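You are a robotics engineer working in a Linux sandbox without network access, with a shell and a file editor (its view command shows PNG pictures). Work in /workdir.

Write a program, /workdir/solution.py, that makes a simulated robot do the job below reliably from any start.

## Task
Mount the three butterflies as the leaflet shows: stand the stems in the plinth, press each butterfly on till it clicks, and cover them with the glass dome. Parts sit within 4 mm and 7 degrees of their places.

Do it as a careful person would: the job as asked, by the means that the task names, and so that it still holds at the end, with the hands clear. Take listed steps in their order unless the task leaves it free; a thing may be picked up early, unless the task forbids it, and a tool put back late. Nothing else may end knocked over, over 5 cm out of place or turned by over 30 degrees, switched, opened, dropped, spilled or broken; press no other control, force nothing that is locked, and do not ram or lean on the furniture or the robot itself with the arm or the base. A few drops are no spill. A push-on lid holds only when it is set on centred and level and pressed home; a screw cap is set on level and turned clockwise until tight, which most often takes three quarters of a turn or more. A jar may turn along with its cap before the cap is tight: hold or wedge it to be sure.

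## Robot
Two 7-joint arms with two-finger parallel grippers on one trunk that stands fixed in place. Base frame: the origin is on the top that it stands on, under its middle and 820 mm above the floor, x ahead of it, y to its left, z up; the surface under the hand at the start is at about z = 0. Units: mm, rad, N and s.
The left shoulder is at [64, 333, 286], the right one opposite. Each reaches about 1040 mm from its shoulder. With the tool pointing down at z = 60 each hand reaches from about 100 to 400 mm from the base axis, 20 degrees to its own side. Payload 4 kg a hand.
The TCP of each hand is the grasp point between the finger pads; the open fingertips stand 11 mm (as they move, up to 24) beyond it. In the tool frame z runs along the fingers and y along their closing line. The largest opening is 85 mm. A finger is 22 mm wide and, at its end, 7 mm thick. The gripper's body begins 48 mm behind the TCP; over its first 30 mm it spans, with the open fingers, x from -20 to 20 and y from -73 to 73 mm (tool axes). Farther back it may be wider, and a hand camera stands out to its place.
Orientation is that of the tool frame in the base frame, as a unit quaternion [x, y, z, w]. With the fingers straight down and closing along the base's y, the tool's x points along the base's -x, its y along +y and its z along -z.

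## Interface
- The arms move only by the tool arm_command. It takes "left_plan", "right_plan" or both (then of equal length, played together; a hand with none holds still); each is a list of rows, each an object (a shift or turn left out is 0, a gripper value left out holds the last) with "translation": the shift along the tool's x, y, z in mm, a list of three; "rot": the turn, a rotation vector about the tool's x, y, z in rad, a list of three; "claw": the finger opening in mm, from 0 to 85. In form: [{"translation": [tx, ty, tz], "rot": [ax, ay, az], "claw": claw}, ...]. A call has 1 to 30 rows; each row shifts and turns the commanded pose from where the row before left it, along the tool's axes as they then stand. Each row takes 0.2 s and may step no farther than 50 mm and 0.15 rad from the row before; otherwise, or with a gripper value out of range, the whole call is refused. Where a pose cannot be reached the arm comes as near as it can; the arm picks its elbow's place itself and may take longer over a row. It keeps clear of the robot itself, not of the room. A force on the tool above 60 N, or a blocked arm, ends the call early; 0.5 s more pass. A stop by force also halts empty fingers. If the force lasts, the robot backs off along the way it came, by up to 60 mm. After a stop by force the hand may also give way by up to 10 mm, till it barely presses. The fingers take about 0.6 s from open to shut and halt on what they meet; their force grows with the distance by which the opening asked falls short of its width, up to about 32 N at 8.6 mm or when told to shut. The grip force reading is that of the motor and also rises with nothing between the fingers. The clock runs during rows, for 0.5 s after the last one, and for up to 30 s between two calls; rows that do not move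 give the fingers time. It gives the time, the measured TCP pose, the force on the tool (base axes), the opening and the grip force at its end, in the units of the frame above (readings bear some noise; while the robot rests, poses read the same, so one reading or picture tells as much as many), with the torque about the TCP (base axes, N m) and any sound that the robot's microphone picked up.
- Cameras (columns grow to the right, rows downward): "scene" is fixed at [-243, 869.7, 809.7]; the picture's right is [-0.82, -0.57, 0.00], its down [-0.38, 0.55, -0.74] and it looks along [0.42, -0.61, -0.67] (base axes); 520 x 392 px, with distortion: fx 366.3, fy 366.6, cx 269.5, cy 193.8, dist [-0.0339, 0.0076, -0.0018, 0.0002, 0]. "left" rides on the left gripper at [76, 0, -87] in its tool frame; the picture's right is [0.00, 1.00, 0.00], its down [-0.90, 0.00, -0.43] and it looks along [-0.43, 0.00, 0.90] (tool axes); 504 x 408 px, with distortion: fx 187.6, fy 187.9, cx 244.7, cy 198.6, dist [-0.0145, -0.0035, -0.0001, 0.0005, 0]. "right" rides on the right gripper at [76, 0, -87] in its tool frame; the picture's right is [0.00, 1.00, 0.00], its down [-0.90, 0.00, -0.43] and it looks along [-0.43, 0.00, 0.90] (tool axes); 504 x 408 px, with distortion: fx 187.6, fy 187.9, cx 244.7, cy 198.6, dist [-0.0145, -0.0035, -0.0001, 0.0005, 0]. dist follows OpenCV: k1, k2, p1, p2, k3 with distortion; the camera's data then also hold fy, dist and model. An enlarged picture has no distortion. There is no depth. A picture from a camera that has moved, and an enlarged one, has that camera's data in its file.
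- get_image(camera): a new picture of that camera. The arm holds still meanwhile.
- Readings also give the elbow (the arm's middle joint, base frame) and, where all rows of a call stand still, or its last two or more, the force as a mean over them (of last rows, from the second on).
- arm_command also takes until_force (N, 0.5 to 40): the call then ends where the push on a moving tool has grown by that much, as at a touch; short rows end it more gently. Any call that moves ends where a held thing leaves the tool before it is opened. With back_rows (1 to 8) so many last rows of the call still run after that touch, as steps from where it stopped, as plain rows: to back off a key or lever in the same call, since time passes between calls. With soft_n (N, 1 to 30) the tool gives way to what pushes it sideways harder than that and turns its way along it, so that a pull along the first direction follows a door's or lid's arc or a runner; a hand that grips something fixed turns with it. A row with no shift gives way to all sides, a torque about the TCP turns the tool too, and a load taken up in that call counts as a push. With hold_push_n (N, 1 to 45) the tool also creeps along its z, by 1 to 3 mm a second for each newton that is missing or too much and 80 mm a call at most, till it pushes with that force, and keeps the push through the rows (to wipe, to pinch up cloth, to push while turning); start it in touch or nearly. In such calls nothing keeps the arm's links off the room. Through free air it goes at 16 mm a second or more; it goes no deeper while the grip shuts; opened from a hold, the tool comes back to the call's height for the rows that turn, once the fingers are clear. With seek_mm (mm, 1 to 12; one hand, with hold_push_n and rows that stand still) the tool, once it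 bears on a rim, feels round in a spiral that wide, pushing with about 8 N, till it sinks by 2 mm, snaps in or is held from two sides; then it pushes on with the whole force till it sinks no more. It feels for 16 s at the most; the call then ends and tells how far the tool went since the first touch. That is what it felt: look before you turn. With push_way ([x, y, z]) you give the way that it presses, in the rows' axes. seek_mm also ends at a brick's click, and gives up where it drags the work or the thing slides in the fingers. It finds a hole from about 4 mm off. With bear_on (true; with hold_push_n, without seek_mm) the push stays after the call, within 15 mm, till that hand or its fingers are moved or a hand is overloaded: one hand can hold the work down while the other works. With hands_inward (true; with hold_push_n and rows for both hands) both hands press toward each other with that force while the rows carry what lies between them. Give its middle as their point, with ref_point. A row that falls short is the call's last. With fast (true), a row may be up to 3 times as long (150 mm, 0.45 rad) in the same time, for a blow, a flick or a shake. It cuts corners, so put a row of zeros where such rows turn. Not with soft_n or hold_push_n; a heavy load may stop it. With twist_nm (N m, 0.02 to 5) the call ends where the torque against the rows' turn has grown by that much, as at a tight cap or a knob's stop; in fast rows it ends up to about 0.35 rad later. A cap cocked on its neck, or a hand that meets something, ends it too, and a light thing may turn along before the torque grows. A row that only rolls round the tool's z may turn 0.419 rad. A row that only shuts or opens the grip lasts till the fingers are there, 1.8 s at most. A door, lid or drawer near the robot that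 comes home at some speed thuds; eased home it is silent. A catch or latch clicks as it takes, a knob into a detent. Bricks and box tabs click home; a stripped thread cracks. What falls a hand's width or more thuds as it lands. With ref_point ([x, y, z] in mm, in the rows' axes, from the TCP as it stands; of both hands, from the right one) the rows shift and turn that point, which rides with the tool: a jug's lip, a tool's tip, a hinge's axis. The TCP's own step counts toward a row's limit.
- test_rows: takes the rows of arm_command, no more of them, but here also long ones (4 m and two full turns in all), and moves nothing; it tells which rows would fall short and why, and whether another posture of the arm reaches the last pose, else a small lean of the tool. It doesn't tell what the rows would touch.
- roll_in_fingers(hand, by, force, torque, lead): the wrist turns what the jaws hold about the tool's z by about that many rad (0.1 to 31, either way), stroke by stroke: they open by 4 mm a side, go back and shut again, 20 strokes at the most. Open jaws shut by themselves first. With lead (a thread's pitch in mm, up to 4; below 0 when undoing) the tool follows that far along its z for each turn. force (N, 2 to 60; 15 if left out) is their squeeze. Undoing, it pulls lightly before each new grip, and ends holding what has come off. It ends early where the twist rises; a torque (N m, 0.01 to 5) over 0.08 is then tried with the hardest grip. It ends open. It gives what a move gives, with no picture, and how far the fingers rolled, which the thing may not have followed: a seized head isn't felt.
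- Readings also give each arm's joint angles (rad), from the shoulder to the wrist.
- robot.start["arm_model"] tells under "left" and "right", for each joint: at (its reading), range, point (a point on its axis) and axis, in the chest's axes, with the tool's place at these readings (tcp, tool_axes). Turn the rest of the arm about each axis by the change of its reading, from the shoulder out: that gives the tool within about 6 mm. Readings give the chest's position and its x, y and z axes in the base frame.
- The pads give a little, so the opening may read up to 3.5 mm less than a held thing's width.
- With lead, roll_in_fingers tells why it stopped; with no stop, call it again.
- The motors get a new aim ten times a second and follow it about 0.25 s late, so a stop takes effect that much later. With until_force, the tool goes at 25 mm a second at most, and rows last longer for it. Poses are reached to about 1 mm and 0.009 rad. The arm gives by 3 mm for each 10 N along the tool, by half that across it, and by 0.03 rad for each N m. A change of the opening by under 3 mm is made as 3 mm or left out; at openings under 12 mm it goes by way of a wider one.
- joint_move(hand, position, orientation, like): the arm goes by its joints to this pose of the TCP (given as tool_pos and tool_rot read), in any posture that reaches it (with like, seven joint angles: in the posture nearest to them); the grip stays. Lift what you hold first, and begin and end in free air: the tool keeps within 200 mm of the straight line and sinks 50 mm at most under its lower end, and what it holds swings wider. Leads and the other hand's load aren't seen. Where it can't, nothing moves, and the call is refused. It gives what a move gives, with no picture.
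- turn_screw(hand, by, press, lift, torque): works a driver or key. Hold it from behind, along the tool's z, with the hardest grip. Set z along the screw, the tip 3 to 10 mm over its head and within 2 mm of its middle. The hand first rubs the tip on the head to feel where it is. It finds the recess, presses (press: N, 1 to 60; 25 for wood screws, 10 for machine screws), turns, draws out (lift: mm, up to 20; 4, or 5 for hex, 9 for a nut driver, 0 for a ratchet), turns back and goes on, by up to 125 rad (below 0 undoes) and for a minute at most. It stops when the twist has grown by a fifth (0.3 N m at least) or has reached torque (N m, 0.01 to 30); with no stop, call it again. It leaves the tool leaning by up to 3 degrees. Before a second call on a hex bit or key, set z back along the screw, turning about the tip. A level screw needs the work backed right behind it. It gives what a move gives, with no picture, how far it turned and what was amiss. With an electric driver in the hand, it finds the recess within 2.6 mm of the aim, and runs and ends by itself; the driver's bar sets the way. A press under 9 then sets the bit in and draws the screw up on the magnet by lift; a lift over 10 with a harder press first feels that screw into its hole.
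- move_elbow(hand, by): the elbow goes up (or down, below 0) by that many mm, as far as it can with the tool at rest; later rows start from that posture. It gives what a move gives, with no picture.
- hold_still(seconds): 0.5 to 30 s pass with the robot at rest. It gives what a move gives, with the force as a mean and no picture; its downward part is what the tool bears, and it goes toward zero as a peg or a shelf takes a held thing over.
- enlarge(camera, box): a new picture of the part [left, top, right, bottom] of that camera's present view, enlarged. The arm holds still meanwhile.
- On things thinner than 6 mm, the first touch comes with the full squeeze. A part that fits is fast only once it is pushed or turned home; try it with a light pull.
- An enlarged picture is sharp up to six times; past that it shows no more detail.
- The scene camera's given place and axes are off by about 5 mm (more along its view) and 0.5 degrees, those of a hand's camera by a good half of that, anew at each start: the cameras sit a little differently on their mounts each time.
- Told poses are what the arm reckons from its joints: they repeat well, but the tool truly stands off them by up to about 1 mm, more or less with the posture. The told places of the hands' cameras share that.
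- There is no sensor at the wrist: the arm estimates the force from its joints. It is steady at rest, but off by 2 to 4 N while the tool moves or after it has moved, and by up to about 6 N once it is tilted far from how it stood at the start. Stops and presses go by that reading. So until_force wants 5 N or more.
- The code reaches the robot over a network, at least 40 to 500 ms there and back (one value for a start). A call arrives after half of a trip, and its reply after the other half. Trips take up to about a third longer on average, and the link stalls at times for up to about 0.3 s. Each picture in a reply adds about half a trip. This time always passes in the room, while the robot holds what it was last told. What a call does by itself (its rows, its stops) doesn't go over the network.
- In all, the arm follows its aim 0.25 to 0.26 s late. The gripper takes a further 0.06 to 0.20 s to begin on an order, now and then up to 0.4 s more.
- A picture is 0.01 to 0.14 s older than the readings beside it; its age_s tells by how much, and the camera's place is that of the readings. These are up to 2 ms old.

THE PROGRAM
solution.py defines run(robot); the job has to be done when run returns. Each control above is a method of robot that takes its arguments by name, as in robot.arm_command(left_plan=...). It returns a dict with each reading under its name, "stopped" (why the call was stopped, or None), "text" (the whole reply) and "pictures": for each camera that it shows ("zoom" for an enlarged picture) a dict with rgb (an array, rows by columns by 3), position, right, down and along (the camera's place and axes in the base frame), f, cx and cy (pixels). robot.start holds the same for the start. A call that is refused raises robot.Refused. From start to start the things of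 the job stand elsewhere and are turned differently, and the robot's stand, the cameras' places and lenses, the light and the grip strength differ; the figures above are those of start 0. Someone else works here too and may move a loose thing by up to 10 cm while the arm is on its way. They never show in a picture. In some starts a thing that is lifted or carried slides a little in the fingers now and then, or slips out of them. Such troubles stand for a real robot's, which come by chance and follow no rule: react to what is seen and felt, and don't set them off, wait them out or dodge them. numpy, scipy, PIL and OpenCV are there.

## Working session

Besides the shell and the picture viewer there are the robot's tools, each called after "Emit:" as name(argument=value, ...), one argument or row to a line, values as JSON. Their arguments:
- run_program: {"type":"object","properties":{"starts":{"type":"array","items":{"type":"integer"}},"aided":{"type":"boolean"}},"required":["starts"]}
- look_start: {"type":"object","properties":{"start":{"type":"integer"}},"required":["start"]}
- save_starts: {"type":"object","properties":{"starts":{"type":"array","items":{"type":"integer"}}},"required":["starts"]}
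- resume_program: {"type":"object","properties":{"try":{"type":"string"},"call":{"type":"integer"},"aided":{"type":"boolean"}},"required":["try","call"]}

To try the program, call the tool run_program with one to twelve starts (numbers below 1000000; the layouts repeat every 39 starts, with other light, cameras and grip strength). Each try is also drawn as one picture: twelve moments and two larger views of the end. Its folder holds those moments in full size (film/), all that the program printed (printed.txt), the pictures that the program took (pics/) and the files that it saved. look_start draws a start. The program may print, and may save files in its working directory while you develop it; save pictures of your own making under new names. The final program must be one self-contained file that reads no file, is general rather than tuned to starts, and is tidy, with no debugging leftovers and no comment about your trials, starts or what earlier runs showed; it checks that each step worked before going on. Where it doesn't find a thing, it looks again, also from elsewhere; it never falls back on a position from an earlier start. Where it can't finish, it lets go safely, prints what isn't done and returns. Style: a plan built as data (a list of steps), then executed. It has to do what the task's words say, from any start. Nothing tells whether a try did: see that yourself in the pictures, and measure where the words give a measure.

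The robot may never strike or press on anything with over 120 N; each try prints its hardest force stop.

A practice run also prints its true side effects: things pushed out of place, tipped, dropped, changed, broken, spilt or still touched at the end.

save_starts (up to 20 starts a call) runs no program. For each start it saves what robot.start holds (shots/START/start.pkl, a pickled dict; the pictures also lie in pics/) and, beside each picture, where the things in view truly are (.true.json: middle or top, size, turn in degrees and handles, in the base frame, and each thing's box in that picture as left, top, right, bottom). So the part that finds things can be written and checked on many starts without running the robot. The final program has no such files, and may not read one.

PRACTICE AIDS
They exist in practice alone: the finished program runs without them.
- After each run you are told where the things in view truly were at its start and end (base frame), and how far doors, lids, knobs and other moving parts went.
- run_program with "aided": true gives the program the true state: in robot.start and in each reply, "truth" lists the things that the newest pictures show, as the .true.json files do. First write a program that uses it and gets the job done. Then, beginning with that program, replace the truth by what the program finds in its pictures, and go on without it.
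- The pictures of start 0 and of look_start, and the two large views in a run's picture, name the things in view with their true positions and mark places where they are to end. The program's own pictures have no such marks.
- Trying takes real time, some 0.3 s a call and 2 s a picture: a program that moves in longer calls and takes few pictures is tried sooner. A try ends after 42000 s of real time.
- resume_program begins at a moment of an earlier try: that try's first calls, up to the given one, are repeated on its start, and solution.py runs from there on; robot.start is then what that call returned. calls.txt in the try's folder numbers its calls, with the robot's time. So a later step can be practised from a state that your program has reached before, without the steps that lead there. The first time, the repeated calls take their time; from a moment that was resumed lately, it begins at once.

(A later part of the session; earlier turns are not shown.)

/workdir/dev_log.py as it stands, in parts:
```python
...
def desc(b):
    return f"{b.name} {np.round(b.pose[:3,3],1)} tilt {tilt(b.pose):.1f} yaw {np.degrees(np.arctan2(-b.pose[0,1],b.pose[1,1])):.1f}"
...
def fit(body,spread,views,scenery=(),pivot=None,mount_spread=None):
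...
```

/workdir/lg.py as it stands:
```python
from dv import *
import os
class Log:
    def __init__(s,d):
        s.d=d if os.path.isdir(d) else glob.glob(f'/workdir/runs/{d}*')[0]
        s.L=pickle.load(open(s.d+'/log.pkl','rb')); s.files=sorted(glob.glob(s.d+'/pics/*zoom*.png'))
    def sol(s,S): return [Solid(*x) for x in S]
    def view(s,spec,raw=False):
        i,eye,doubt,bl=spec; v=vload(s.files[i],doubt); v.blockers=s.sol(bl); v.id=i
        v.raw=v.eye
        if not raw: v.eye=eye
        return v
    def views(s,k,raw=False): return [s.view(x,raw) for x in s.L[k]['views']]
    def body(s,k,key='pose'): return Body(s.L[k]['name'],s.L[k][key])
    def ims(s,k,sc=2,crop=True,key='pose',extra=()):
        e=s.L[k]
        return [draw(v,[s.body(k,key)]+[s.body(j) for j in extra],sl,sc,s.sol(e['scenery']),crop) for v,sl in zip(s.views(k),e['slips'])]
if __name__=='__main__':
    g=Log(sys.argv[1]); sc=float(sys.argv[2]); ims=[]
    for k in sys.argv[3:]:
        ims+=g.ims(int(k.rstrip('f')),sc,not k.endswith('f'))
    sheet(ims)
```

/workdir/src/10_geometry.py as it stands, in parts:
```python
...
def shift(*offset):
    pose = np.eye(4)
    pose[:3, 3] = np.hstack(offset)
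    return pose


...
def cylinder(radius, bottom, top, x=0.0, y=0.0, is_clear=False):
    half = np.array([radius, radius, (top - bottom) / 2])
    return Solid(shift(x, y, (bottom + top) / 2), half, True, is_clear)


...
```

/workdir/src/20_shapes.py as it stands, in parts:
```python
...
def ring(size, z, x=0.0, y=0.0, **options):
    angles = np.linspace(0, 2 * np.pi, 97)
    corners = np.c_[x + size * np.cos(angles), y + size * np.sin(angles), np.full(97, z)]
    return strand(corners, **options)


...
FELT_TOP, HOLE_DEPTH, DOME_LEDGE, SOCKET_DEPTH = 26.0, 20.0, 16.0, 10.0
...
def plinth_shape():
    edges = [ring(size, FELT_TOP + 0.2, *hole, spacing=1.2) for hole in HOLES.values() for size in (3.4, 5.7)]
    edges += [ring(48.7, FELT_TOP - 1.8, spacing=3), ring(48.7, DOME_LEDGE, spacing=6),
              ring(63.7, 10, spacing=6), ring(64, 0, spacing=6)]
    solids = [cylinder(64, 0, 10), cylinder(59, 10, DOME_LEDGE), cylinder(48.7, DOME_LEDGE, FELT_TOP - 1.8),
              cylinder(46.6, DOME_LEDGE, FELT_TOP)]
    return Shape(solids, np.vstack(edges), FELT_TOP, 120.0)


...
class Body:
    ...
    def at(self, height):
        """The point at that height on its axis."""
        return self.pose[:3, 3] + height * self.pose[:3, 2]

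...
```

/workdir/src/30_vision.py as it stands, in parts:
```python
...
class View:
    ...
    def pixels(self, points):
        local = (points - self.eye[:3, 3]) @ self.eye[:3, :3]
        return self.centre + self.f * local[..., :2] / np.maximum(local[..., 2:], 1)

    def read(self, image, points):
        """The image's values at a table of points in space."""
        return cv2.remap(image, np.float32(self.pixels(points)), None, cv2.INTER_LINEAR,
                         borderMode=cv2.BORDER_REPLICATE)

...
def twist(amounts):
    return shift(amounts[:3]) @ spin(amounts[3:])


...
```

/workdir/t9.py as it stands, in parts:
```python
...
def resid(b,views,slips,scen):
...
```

```bash
cd /workdir && cat > t10.py <<'E'
from lg import *
from scipy.optimize import least_squares
exec(open('t9.py').read().split('for g in G')[0])
truth={0:{40:(213,-421,16),41:(255,-421,16),63:(315,-203,12),66:(239,-203,12),86:(290,-56,8)},
       1:{40:(255,-421,16),41:(297,-421,16),68:(277,-203,12),69:(315,-203,12),71:(239,-203,12)}}
for gi,g in enumerate(G):
    W=[]
    for h in (0,1):
        obs=[]
        for k,p in truth[gi].items():
            if k==86: continue
            e=g.L[k]; v=g.views(k,True)[h]; b=Body(e['name'],shift(p)); v.doubt=3
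            F=fit(b,[.01]*6,[v],g.sol(e['scenery']))
            w=copy(v); w.eye=v.eye@twist(F.slips[0]); P=np.array([b.at(22)])
            obs.append((v,P,w.pixels(P)))
        def res(x):
            r=[]
            for v,P,uv in obs:
                w=copy(v); w.eye=v.eye@twist(x); r+=list(((w.pixels(P)-uv)*norm(P-v.eye[:3,3])/v.f).ravel()/.2)
            return np.r_[r,x[:3]/3,x[3:]/.005]
        s=least_squares(res,np.zeros(6)); print(gi,h,s.x*[1,1,1,57.3,57.3,57.3],s.fun[:-6]*.2)
        v=g.views(21,True)[h]; v.eye=v.eye@twist(s.x); v.doubt=.05; W.append(v)
    e=g.L[21]
    F=fit(Body('plinth',shift(275,-306,8)),[1,1,2,.01,.01,.5],W,g.sol(e['scenery'])); print(desc(F.body),F.quality)
    resid(F.body,W,F.slips,g.sol(e['scenery']))
E
python3 t10.py; grep -l "stem" runs/*/printed.txt | head -20; cat runs/008*/printed.txt | head -40 | cut -c1-200
```

```text
0 0 [-9.52  1.06 -1.57 -0.07  0.9   0.56] [-0.08 -0.03  0.22 -0.05 -0.05  0.49 -0.17 -0.35]
0 1 [-1.04 -0.19 -1.18  0.08 -0.06  0.17] [ 0.   -0.01 -0.02  0.05 -0.04 -0.05  0.06  0.02]
plinth [ 274.73 -305.49    7.9 ] z[ 0. -0.  1.] tilt 0.0 yaw -0.0 0.6057189929298652
    ring [ 0.  26.2] 200 dr,dz [0.01 0.03]
    ring [48.7 16. ] 42 dr,dz [-0.15 -1.51]
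    ring [48.7 24.2] 163 dr,dz [ 0.3  -0.49]
    ring [63.7 10. ] 107 dr,dz [0.03 0.33]
    ring [64.  0.] 57 dr,dz [-0.34 -0.98]
1 0 [ -0.49 -52.    -2.5   -7.46  -0.98  -0.21] [ 4.42 -0.48 -4.82  1.33 -1.31  0.13  1.11 -0.06  0.37 -1.24]
1 1 [-1.94  0.79  1.66  0.08  0.01  0.06] [-0.1   0.03  0.07 -0.   -0.11 -0.05 -0.02  0.02  0.15  0.01]
plinth [ 274.88 -306.13    8.94] z[ 0. -0.  1.] tilt 0.0 yaw 0.0 0.5081391905126342
    ring [ 0.  26.2] 155 dr,dz [-0.09 -0.06]
    ring [48.7 16. ] 42 dr,dz [0.02 0.08]
    ring [48.7 24.2] 144 dr,dz [ 0.12 -0.31]
    ring [63.7 10. ] 76 dr,dz [-0.05  0.6 ]
    ring [64.  0.] 41 dr,dz [-0.42 -0.92]
runs/008_start26/printed.txt
runs/010_start26/printed.txt
runs/011_start26/printed.txt
runs/015_start0/printed.txt
runs/015_start14/printed.txt
obs [275.3, -418.6, 151.5] F [2.9, 0.6, -0.3] gap 85.1 0.0 | None | [] ["right joints allow a turn about the tool's z of"]
pre [277.1, -202.1, 89.2] F [1.0, 0.3, 0.8] gap 30.4 0.0 | None | [] ["left joints allow a turn about the tool's z of"]
at [277.2, -203.4, 59.2] F [0.1, 0.8, -0.1] gap 30.4 0.1 | None | [] ["left joints allow a turn about the tool's z of"]
shut [276.6, -202.4, 58.8] F [0.5, 1.3, 0.4] gap 13.2 37.5 | None | [] ['left_mean force', 'right_mean force', "left joints allow a turn about the tool's z of"]
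lift [277.0, -202.9, 84.1] F [-0.7, 0.1, -2.0] gap 13.2 37.9 | None | [] ["left joints allow a turn about the tool's z of"]
hover [264.8, -323.9, 86.8] F [0.0, 0.8, -1.4] gap 13.2 37.7 | None | [] ["left joints allow a turn about the tool's z of"]
hover [264.2, -324.2, 84.8] F [0.1, 0.9, -0.8] gap 13.2 38.2 | None | [] ["left joints allow a turn about the tool's z of"]
   T short brass stem [264.0, -324.0, 60.0] -90.0 1 [38.0, 83.0] [13.0, 13.0, 45.0]
down [264.2, -324.4, 60.8] F [-1.2, -0.3, 1.0] gap 12.8 37.4 | stopped in row 16 (left hand): the force on the tool changed by as much as was asked; the commanded pose now lies on the row's line, as f
t: 22.1
left_tool_pos: [264.2, -324.4, 60.8]
left_tool_rot: [0.004, 1.0, 0.001, -0.003]
left_wrist_force: [-1.2, -0.3, 1.0]
left_wrist_torque: [0.07, -0.23, 0.18]
left_finger_gap: 12.8
left_grasp_force: 37.4
left_joint angles: [1.189, 1.169, -0.262, 0.689, 0.244, 1.307, 1.789]
left_elbow: [209.1, -27.0, 452.0]
right_tool_pos: [275.4, -418.5, 151.9]
right_tool_rot: [0.678, -0.673, -0.211, -0.207]
right_wrist_force: [3.4, 0.5, -0.4]
right_wrist_torque: [-0.1, 0.45, 0.27]
right_finger_gap: 85.1
right_grasp_force: 0.1
right_joint angles: [-0.454, 0.452, 0.569, 2.162, -0.557, 1.222, -0.157]
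right_elbow: [224.9, -418.0, 663.0]
left joints allow a turn about the tool's z of: [1.396, -5.236]
chest position: [0.1, -0.0, 285.9]
chest axes: [[1.0, 0.0, 0.0], [0.0, 1.0, 0.0], [0.0, 0.0, 1.0]]
head pan, tilt: [-0.387, 1.058]
stopped in row 16 (left hand): the force on the tool changed by as much as was asked; the commanded pose now lies on the row's line, as far along as the tool got
   T short brass stem [264.0, -324.0, 37.0] -90.0 1 [14.0, 59.0] [13.0, 13.0, 45.0]
open [264.2, -324.4, 60.7] F [-1.1, -0.6, 0.2] gap 25.5 0.1 | None | [] ['left_mean force', 'right_mean force', "left joints allow a turn about the tool's z of"]
   T short brass stem [264.0, -324.0, 37.0] -90.0 1 [14.0, 59.0] [13.0, 13.0, 45.0]
pre [240.4, -202.7, 118.3] F [-0.2, 0.3, -0.1] gap 30.4 0.1 | None | [] ["left joints allow a turn about the tool's z of"]
at [238.4, -203.1, 86.4] F [-0.4, 1.4, -0.6] gap 30.4 0.1 | None | [] ["left joints allow a turn about the tool's z of"]
shut [238.4, -203.1, 86.3] F [-0.5, 1.4, -0.7] gap 5.9 35.9 | None | [] ['left_mean force', 'right_mean force', "left joints allow a turn about the tool's z of"]
lift [238.6, -203.0, 111.4] F [0.4, 0.4, -1.5] gap 5.9 36.3 | None | [] ["left joints allow a turn about the tool's z of"]
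hover [265.2, -288.7, 113.4] F [0.4, 0.5, -0.2] gap 5.9 35.9 | None | [] ["left joints allow a turn about the tool's z of"]
hover [263.6, -287.8, 113.9] F [0.4, -0.1, -1.2] gap 5.9 36.5 | None | [] ["left joints allow a turn about the tool's z of"]
```

```bash
cd /workdir && python3 - <<'E'
s=open('src/20_shapes.py').read()
s=s.replace("""for size in (3.4, 5.7)]
    edges += [ring(48.7, FELT_TOP - 1.8, spacing=3), ring(48.7, DOME_LEDGE, spacing=6),
              ring(63.7, 10, spacing=6), ring(64, 0, spacing=6)]
    solids = [cylinder(64, 0, 10), cylinder(59, 10, DOME_LEDGE), cylinder(48.7, DOME_LEDGE, FELT_TOP - 1.8),""",
"""for size in (3.3, 5.6)]
    edges += [ring(49, FELT_TOP - 2.2, spacing=3), ring(49, DOME_LEDGE, spacing=6),
              ring(64, 10.3, spacing=6), ring(64, 0, spacing=6)]
    solids = [cylinder(64, 0, 10), cylinder(59, 10, DOME_LEDGE), cylinder(49, DOME_LEDGE, FELT_TOP - 2.2),""")
open('src/20_shapes.py','w').write(s)
E
cat > t11.py <<'E'
from lg import *
exec(open('t9.py').read().split('for g in G')[0])
for g in G:
    for k in (33,34):
        e=g.L[k]; V=g.views(k); b=g.body(k,'pose0'); S=g.sol(e['scenery'])
        F=fit(b,e['spread'],V,S,None,e['mount']); print(k,desc(F.body),round(F.quality,3),F.slips.mean(0)*[1,1,1,57,57,57])
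        resid(F.body,V,F.slips,S)
E
python3 t11.py
```

```text
33 plinth [ 273.33 -305.81    7.89] z[0. 0. 1.] tilt 0.2 yaw 0.0 0.893 [-0.66  0.32 -3.14  0.01 -0.04  0.05]
    ring [ 0.  26.2] 552 dr,dz [0.02 0.03]
    ring [49. 16.] 60 dr,dz [-0.12 -0.39]
    ring [49.  23.8] 408 dr,dz [ 0.14 -0.1 ]
    ring [64.  0.] 70 dr,dz [-0.31 -0.93]
    ring [64.  10.3] 266 dr,dz [-0.16  0.17]
34 plinth [ 274.32 -305.62    7.89] z[0. 0. 1.] tilt 0.2 yaw 0.1 0.923 [-0.49 -0.39 -1.19 -0.   -0.11  0.11]
    ring [ 0.  26.2] 552 dr,dz [ 0.02 -0.01]
    ring [49. 16.] 76 dr,dz [-0.1  -0.23]
    ring [49.  23.8] 408 dr,dz [ 0.08 -0.05]
    ring [64.  0.] 84 dr,dz [-0.21 -0.53]
    ring [64.  10.3] 267 dr,dz [-0.08  0.15]
33 plinth [ 275.65 -305.95    7.94] z[0. 0. 1.] tilt 0.1 yaw 0.1 0.94 [-1.09 -2.97 -5.07 -0.22 -0.15 -0.12]
    ring [ 0.  26.2] 552 dr,dz [ 0.03 -0.  ]
    ring [49. 16.] 63 dr,dz [-0.22 -0.58]
    ring [49.  23.8] 408 dr,dz [ 0.02 -0.07]
    ring [64.  0.] 73 dr,dz [-0.12 -0.5 ]
    ring [64.  10.3] 267 dr,dz [-0.09  0.33]
34 plinth [ 275.02 -305.99    7.95] z[ 0. -0.  1.] tilt 0.1 yaw 0.1 0.927 [-1.02  1.17  1.86  0.21 -0.12  0.01]
    ring [ 0.  26.2] 552 dr,dz [ 0.02 -0.01]
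    ring [49. 16.] 73 dr,dz [-0.18 -0.51]
    ring [49.  23.8] 408 dr,dz [ 0.06 -0.05]
    ring [64.  0.] 89 dr,dz [-0.2  -0.66]
    ring [64.  10.3] 267 dr,dz [-0.08  0.16]
```

```bash
cd /workdir && for r in 009 010 011; do echo == $r; grep -v "^left_\|^right_\|^chest\|^head\|^t:\|joints allow a turn about the tool's z of: " runs/${r}_start26/printed.txt | sed 's/\["left joints.*//; s/\[.left_mean.*//; s/\["right joints.*//' | cut -c1-230 | tail -42; done
```

```text
== 009
up [274.5, -329.6, 259.9] F [0.9, -0.3, -0.1] gap 29.9 0.0 |  | []
[0, 0, 0] [ 0.1 -0.2 -0.1] [-0.001 -0.005 -0.002]
[0, 0, 0] [ 0.2 -0.2  0. ] [-0.001 -0.005 -0.002]
[1, 0, 0] [ 0.4 -0.5 -0.1] [-0.001 -0.005 -0.002]
[1, 0, 0] [ 0.5  0.1 -0.4] [-0.003 -0.006  0.   ]
[1, 0, 0] [ 0.4 -0.2 -0.2] [-0.003 -0.006  0.   ]
[-1, 0, 0] [ 0.3  0.1 -0.6] [-0.001 -0.005 -0.002]
[-1, 0, 0] [ 0.2 -0.5 -0.2] [-0.001 -0.005 -0.002]
[-1, 0, 0] [ 0.  -0.1 -0.6] [-0.001 -0.005 -0.002]
[0, 0.5, 0] [ 0.1 -0.6 -0.5] [-0.001 -0.005 -0.002]
[0, 0.5, 0] [ 0.6 -0.3 -0.7] [-0.003 -0.006  0.   ]
[0, 0.5, 0] [ 0.6 -0.8 -0.5] [-0.001 -0.005 -0.002]
[0, -0.5, 0] [ 0.6 -0.3 -0.6] [-0.001 -0.005 -0.002]
[0, -0.5, 0] [ 0.3 -0.6 -0.4] [-0.001 -0.005 -0.002]
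[0, 0, -20] [0.  0.  0.2] [-0.001 -0.005 -0.002]
[0, 0, 0] [ 0.1  0.  -0.1] [-0.001 -0.005 -0.002]
[0, 0, 20] [-0.1 -0.4  0.3] [-0.001 -0.005 -0.002]
[0, 0, 0] [ 0.  -0.4  0.3] [-0.001 -0.005 -0.002]
[20, 0, 0] [-0.4 -1.1 -0.6] [-0.001 -0.005 -0.002]
[0, 0, 0] [ 0.1 -0.8 -0.1] [-0.001 -0.005 -0.002]
[-20, 0, 0] [-0.2 -0.2  0.6] [-0.001 -0.005 -0.002]
[0, 0, 0] [ 0.1 -0.2  0.2] [-0.001 -0.005 -0.002]
pre [212.0, -386.0, 79.5] F [0.0, 1.3, -1.1] gap 26.8 0.0 |  | []
Traceback (most recent call last):
  File "solution.py", line 106, in run
    b.go(h,P-R[:,2]*45,R,say='pre'); zoom_at(b,h,G,4)
                                     ~~~~~~~^^^^^^^^^
  File "solution.py", line 61, in zoom_at
    p,R=b.pose(h); pic=b.r.start['pictures'][h]
                       ~~~~~~~~~~~~~~~~~~~~~^^^
KeyError: 'left'
== 010
   T blue enamel butterfly [290.0, -310.0, 141.0] -90.0 2 [118.0, 163.0] [46.0, 12.0, 44.0]
   T long brass stem [294.0, -308.0, 66.0] -90.0 4 [13.0, 119.0] [13.0, 13.0, 105.0]
   T medium brass stem [265.0, -288.0, 51.0] -90.0 0 [14.0, 89.0] [13.0, 13.0, 75.0]
   T short brass stem [265.0, -324.0, 36.0] -90.0 0 [14.0, 59.0] [13.0, 13.0, 45.0]
ease [289.3, -295.8, 142.7] F [0.2, 1.7, 9.8] gap 12.3 37.7 |  | []
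open [289.3, -295.6, 142.7] F [0.2, 1.1, -0.2] gap 28.4 0.0 |  | []
   T blue enamel butterfly [298.0, -313.0, 132.0] -81.0 4 [109.0, 156.0] [46.0, 12.0, 44.0]
   T long brass stem [297.0, -309.0, 67.0] -91.0 4 [14.0, 119.0] [13.0, 13.0, 105.0]
   T medium brass stem [265.0, -288.0, 52.0] -90.0 0 [14.0, 89.0] [13.0, 13.0, 75.0]
   T short brass stem [265.0, -324.0, 37.0] -90.0 0 [14.0, 59.0] [13.0, 13.0, 45.0]
pre [297.5, -390.3, 107.4] F [0.8, 0.9, 1.7] gap 28.4 0.0 | stopped in row 4 (left hand): the force on the tool passed its limit a | ['heard: snap']
at [317.3, -431.6, 97.8] F [-0.2, -0.1, -4.7] gap 28.4 0.1 | stopped in row 5 (left hand): the arm was blocked (hand on something o | []
shut [318.1, -435.5, 108.0] F [1.1, 0.7, 0.0] gap 0.0 27.4 |  | []
lift [318.1, -435.3, 127.8] F [0.3, 1.6, -0.4] gap 0.0 27.0 |  | []
   T orange enamel butterfly [298.0, -421.0, 38.0] -90.0 0 [16.0, 60.0] [46.0, 12.0, 44.0]
hover [263.0, -275.6, 119.3] F [0.0, 0.5, -1.3] gap 0.0 28.1 |  | []
   T orange enamel butterfly [298.0, -421.0, 38.0] -90.0 0 [16.0, 60.0] [46.0, 12.0, 44.0]
   T long brass stem [300.0, -307.0, 67.0] -85.0 4 [13.0, 120.0] [13.0, 13.0, 105.0]
   T medium brass stem [268.0, -293.0, 52.0] -91.0 4 [14.0, 90.0] [13.0, 13.0, 75.0]
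   T short brass stem [266.0, -328.0, 37.0] -92.0 0 [14.0, 59.0] [13.0, 13.0, 45.0]
down [263.3, -275.9, 105.8] F [0.5, 0.4, -0.2] gap 0.0 27.5 | stopped in row 10 (left hand): the force on the tool changed by as muc | []
   T orange enamel butterfly [298.0, -421.0, 38.0] -90.0 0 [16.0, 60.0] [46.0, 12.0, 44.0]
   T long brass stem [300.0, -307.0, 66.0] -85.0 4 [13.0, 120.0] [13.0, 13.0, 105.0]
   T medium brass stem [268.0, -293.0, 52.0] -91.0 5 [13.0, 90.0] [13.0, 13.0, 75.0]
   T short brass stem [266.0, -328.0, 37.0] -92.0 0 [14.0, 59.0] [13.0, 13.0, 45.0]
press [262.5, -275.5, 103.7] F [0.6, 1.1, -0.1] gap 0.0 27.5 |  | []
press [262.4, -275.4, 102.1] F [0.3, 1.3, 0.3] gap 0.0 27.7 |  | []
press [262.2, -276.3, 100.3] F [-2.2, 1.7, 1.7] gap 0.0 27.4 |  | []
press [262.6, -275.0, 98.6] F [-1.1, 1.5, 1.9] gap 0.0 27.0 |  | []
press [262.7, -275.7, 97.0] F [-2.0, 1.6, 2.6] gap 0.0 28.0 |  | []
press [262.6, -275.5, 94.5] F [-0.8, 0.3, 1.6] gap 0.0 27.2 |  | []
['chest axes: [[1.0, 0.0, 0.0], [0.0, 1.0, 0.0], [0.0, 0.0, 1.0]]', 'head pan, tilt: [-0.387, 1.058]', 'stops so far: 2, the hardest at 60 N']
   T orange enamel butterfly [298.0, -421.0, 38.0] -90.0 0 [16.0, 60.0] [46.0, 12.0, 44.0]
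   T long brass stem [301.0, -307.0, 66.0] -86.0 4 [13.0, 120.0] [13.0, 13.0, 105.0]
   T medium brass stem [270.0, -293.0, 52.0] -106.0 6 [13.0, 90.0] [13.0, 13.0, 75.0]
   T short brass stem [267.0, -328.0, 37.0] -92.0 0 [14.0, 59.0] [13.0, 13.0, 45.0]
ease [262.6, -275.4, 94.5] F [-0.3, 0.6, 1.2] gap 0.0 27.5 |  | []
open [262.6, -275.3, 94.3] F [0.8, 0.6, -0.1] gap 27.9 0.1 |  | []
   T orange enamel butterfly [298.0, -421.0, 38.0] -90.0 0 [16.0, 60.0] [46.0, 12.0, 44.0]
   T long brass stem [316.0, -309.0, 66.0] -90.0 5 [13.0, 120.0] [13.0, 13.0, 105.0]
   T medium brass stem [285.0, -293.0, 52.0] -110.0 6 [13.0, 90.0] [13.0, 13.0, 75.0]
   T short brass stem [280.0, -327.0, 37.0] -97.0 0 [14.0, 59.0] [13.0, 13.0, 45.0]
== 011
up [275.3, -330.1, 260.3] F [0.3, -0.1, -0.2] gap 29.9 0.1 |  | []
pre [297.5, -397.1, 96.8] F [-1.0, 0.4, -0.3] gap 24.0 0.1 |  | []
at [296.5, -412.7, 53.3] F [0.0, 0.7, 0.0] gap 24.0 0.1 |  | []
shut [296.5, -412.5, 53.9] F [-0.1, 0.9, 0.1] gap 4.8 35.0 |  | []
lift [296.2, -412.3, 74.1] F [-0.6, -0.1, -2.6] gap 4.8 35.3 |  | []
   T orange enamel butterfly [296.0, -421.0, 58.0] -90.0 0 [36.0, 80.0] [46.0, 12.0, 44.0]
hover [264.2, -278.6, 130.6] F [-0.3, 0.3, -0.4] gap 4.8 35.0 |  | []
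obs [362.4, -407.3, 181.8] F [1.6, 0.0, 0.9] gap 85.1 0.0 |  | []
   T orange enamel butterfly [265.0, -288.0, 115.0] -90.0 0 [93.0, 137.0] [46.0, 12.0, 44.0]
   T medium brass stem [264.0, -288.0, 52.0] -90.0 0 [14.0, 89.0] [13.0, 13.0, 75.0]
down [264.4, -279.5, 118.1] F [0.2, 2.3, 2.0] gap 4.8 34.5 | stopped in row 10 (left hand): the force on the tool changed by as muc | []
   T orange enamel butterfly [265.0, -288.0, 102.0] -90.0 0 [80.0, 124.0] [46.0, 12.0, 44.0]
   T medium brass stem [264.0, -288.0, 51.0] -90.0 0 [14.0, 89.0] [13.0, 13.0, 75.0]
press4 [264.6, -279.1, 117.9] F [0.2, 2.3, 3.9] gap 4.8 35.3 |  | []
press8 [265.0, -279.9, 117.4] F [0.4, 1.8, 7.1] gap 4.8 34.5 |  | []
press12 [265.6, -280.6, 116.5] F [-0.1, 3.3, 12.3] gap 4.8 34.9 |  | ['heard: snap']
['chest position: [0.1, -0.0, 285.9]', 'chest axes: [[1.0, 0.0, 0.0001], [0.0, 1.0, -0.0001], [-0.0001, 0.0001, 1.0]]', 'head pan, tilt: [-0.387, 1.058]', 'heard: snap'] ['stopped', 'text', 't', 'left_tool_pos', 'left_tool_rot', '
   T orange enamel butterfly [266.0, -289.0, 101.0] -90.0 1 [79.0, 123.0] [46.0, 12.0, 44.0]
   T medium brass stem [265.0, -289.0, 51.0] -90.0 2 [14.0, 89.0] [13.0, 13.0, 75.0]
rest [265.8, -280.7, 116.5] F [-0.1, 3.2, 12.2] gap 4.8 34.9 |  | []
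open [265.1, -279.3, 116.6] F [0.2, 1.0, -0.2] gap 24.0 0.0 |  | []
   T orange enamel butterfly [265.0, -289.0, 101.0] -90.0 0 [79.0, 123.0] [46.0, 12.0, 44.0]
   T medium brass stem [265.0, -289.0, 52.0] -90.0 0 [14.0, 89.0] [13.0, 13.0, 75.0]
knob [306.9, -76.5, 179.4] F [1.8, -0.5, 0.8] gap 85.1 0.0 |  | []
shut [308.0, -75.8, 183.3] F [2.7, -1.2, 9.6] gap 23.5 37.5 |  | []
rest [307.9, -75.8, 183.3] F [2.7, -1.3, 9.9] gap 23.5 37.8 |  | []
lift [306.2, -75.2, 198.8] F [0.1, 1.0, -1.8] gap 23.5 37.0 |  | []
rest [306.2, -75.4, 198.8] F [0.1, 1.0, -1.9] gap 23.5 37.5 |  | []
over [275.9, -305.0, 349.7] F [1.1, -0.1, -3.2] gap 23.5 38.5 |  | []
   T glass dome [275.0, -305.0, 264.0] -120.0 0 [174.0, 353.0] [111.0, 111.0, 179.0]
near [273.9, -306.7, 219.9] F [-0.8, 1.3, -2.3] gap 23.5 38.1 |  | []
   T glass dome [273.0, -307.0, 134.0] -120.0 0 [45.0, 224.0] [111.0, 111.0, 179.0]
down [274.6, -306.9, 199.9] F [-1.6, -0.2, -2.5] gap 23.5 37.9 | stopped in row 9 (right hand): the force on the tool changed by as muc | []
open [273.8, -306.4, 199.6] F [-1.7, 0.1, -0.7] gap 59.6 0.1 |  | []
   T glass dome [274.0, -307.0, 114.0] -120.0 0 [24.0, 203.0] [111.0, 111.0, 179.0]
   T long brass stem [294.0, -306.0, 67.0] -91.0 4 [14.0, 119.0] [13.0, 13.0, 105.0]
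   T medium brass stem [265.0, -289.0, 52.0] -90.0 0 [14.0, 89.0] [13.0, 13.0, 75.0]
   T short brass stem [264.0, -324.0, 37.0] -90.0 0 [14.0, 59.0] [13.0, 13.0, 45.0]
   T orange enamel butterfly [265.0, -289.0, 101.0] -90.0 0 [79.0, 123.0] [46.0, 12.0, 44.0]
   T display plinth [275.0, -306.0, 21.0] -90.0 0 [8.0, 34.0] [128.0, 128.0, 26.0]
```

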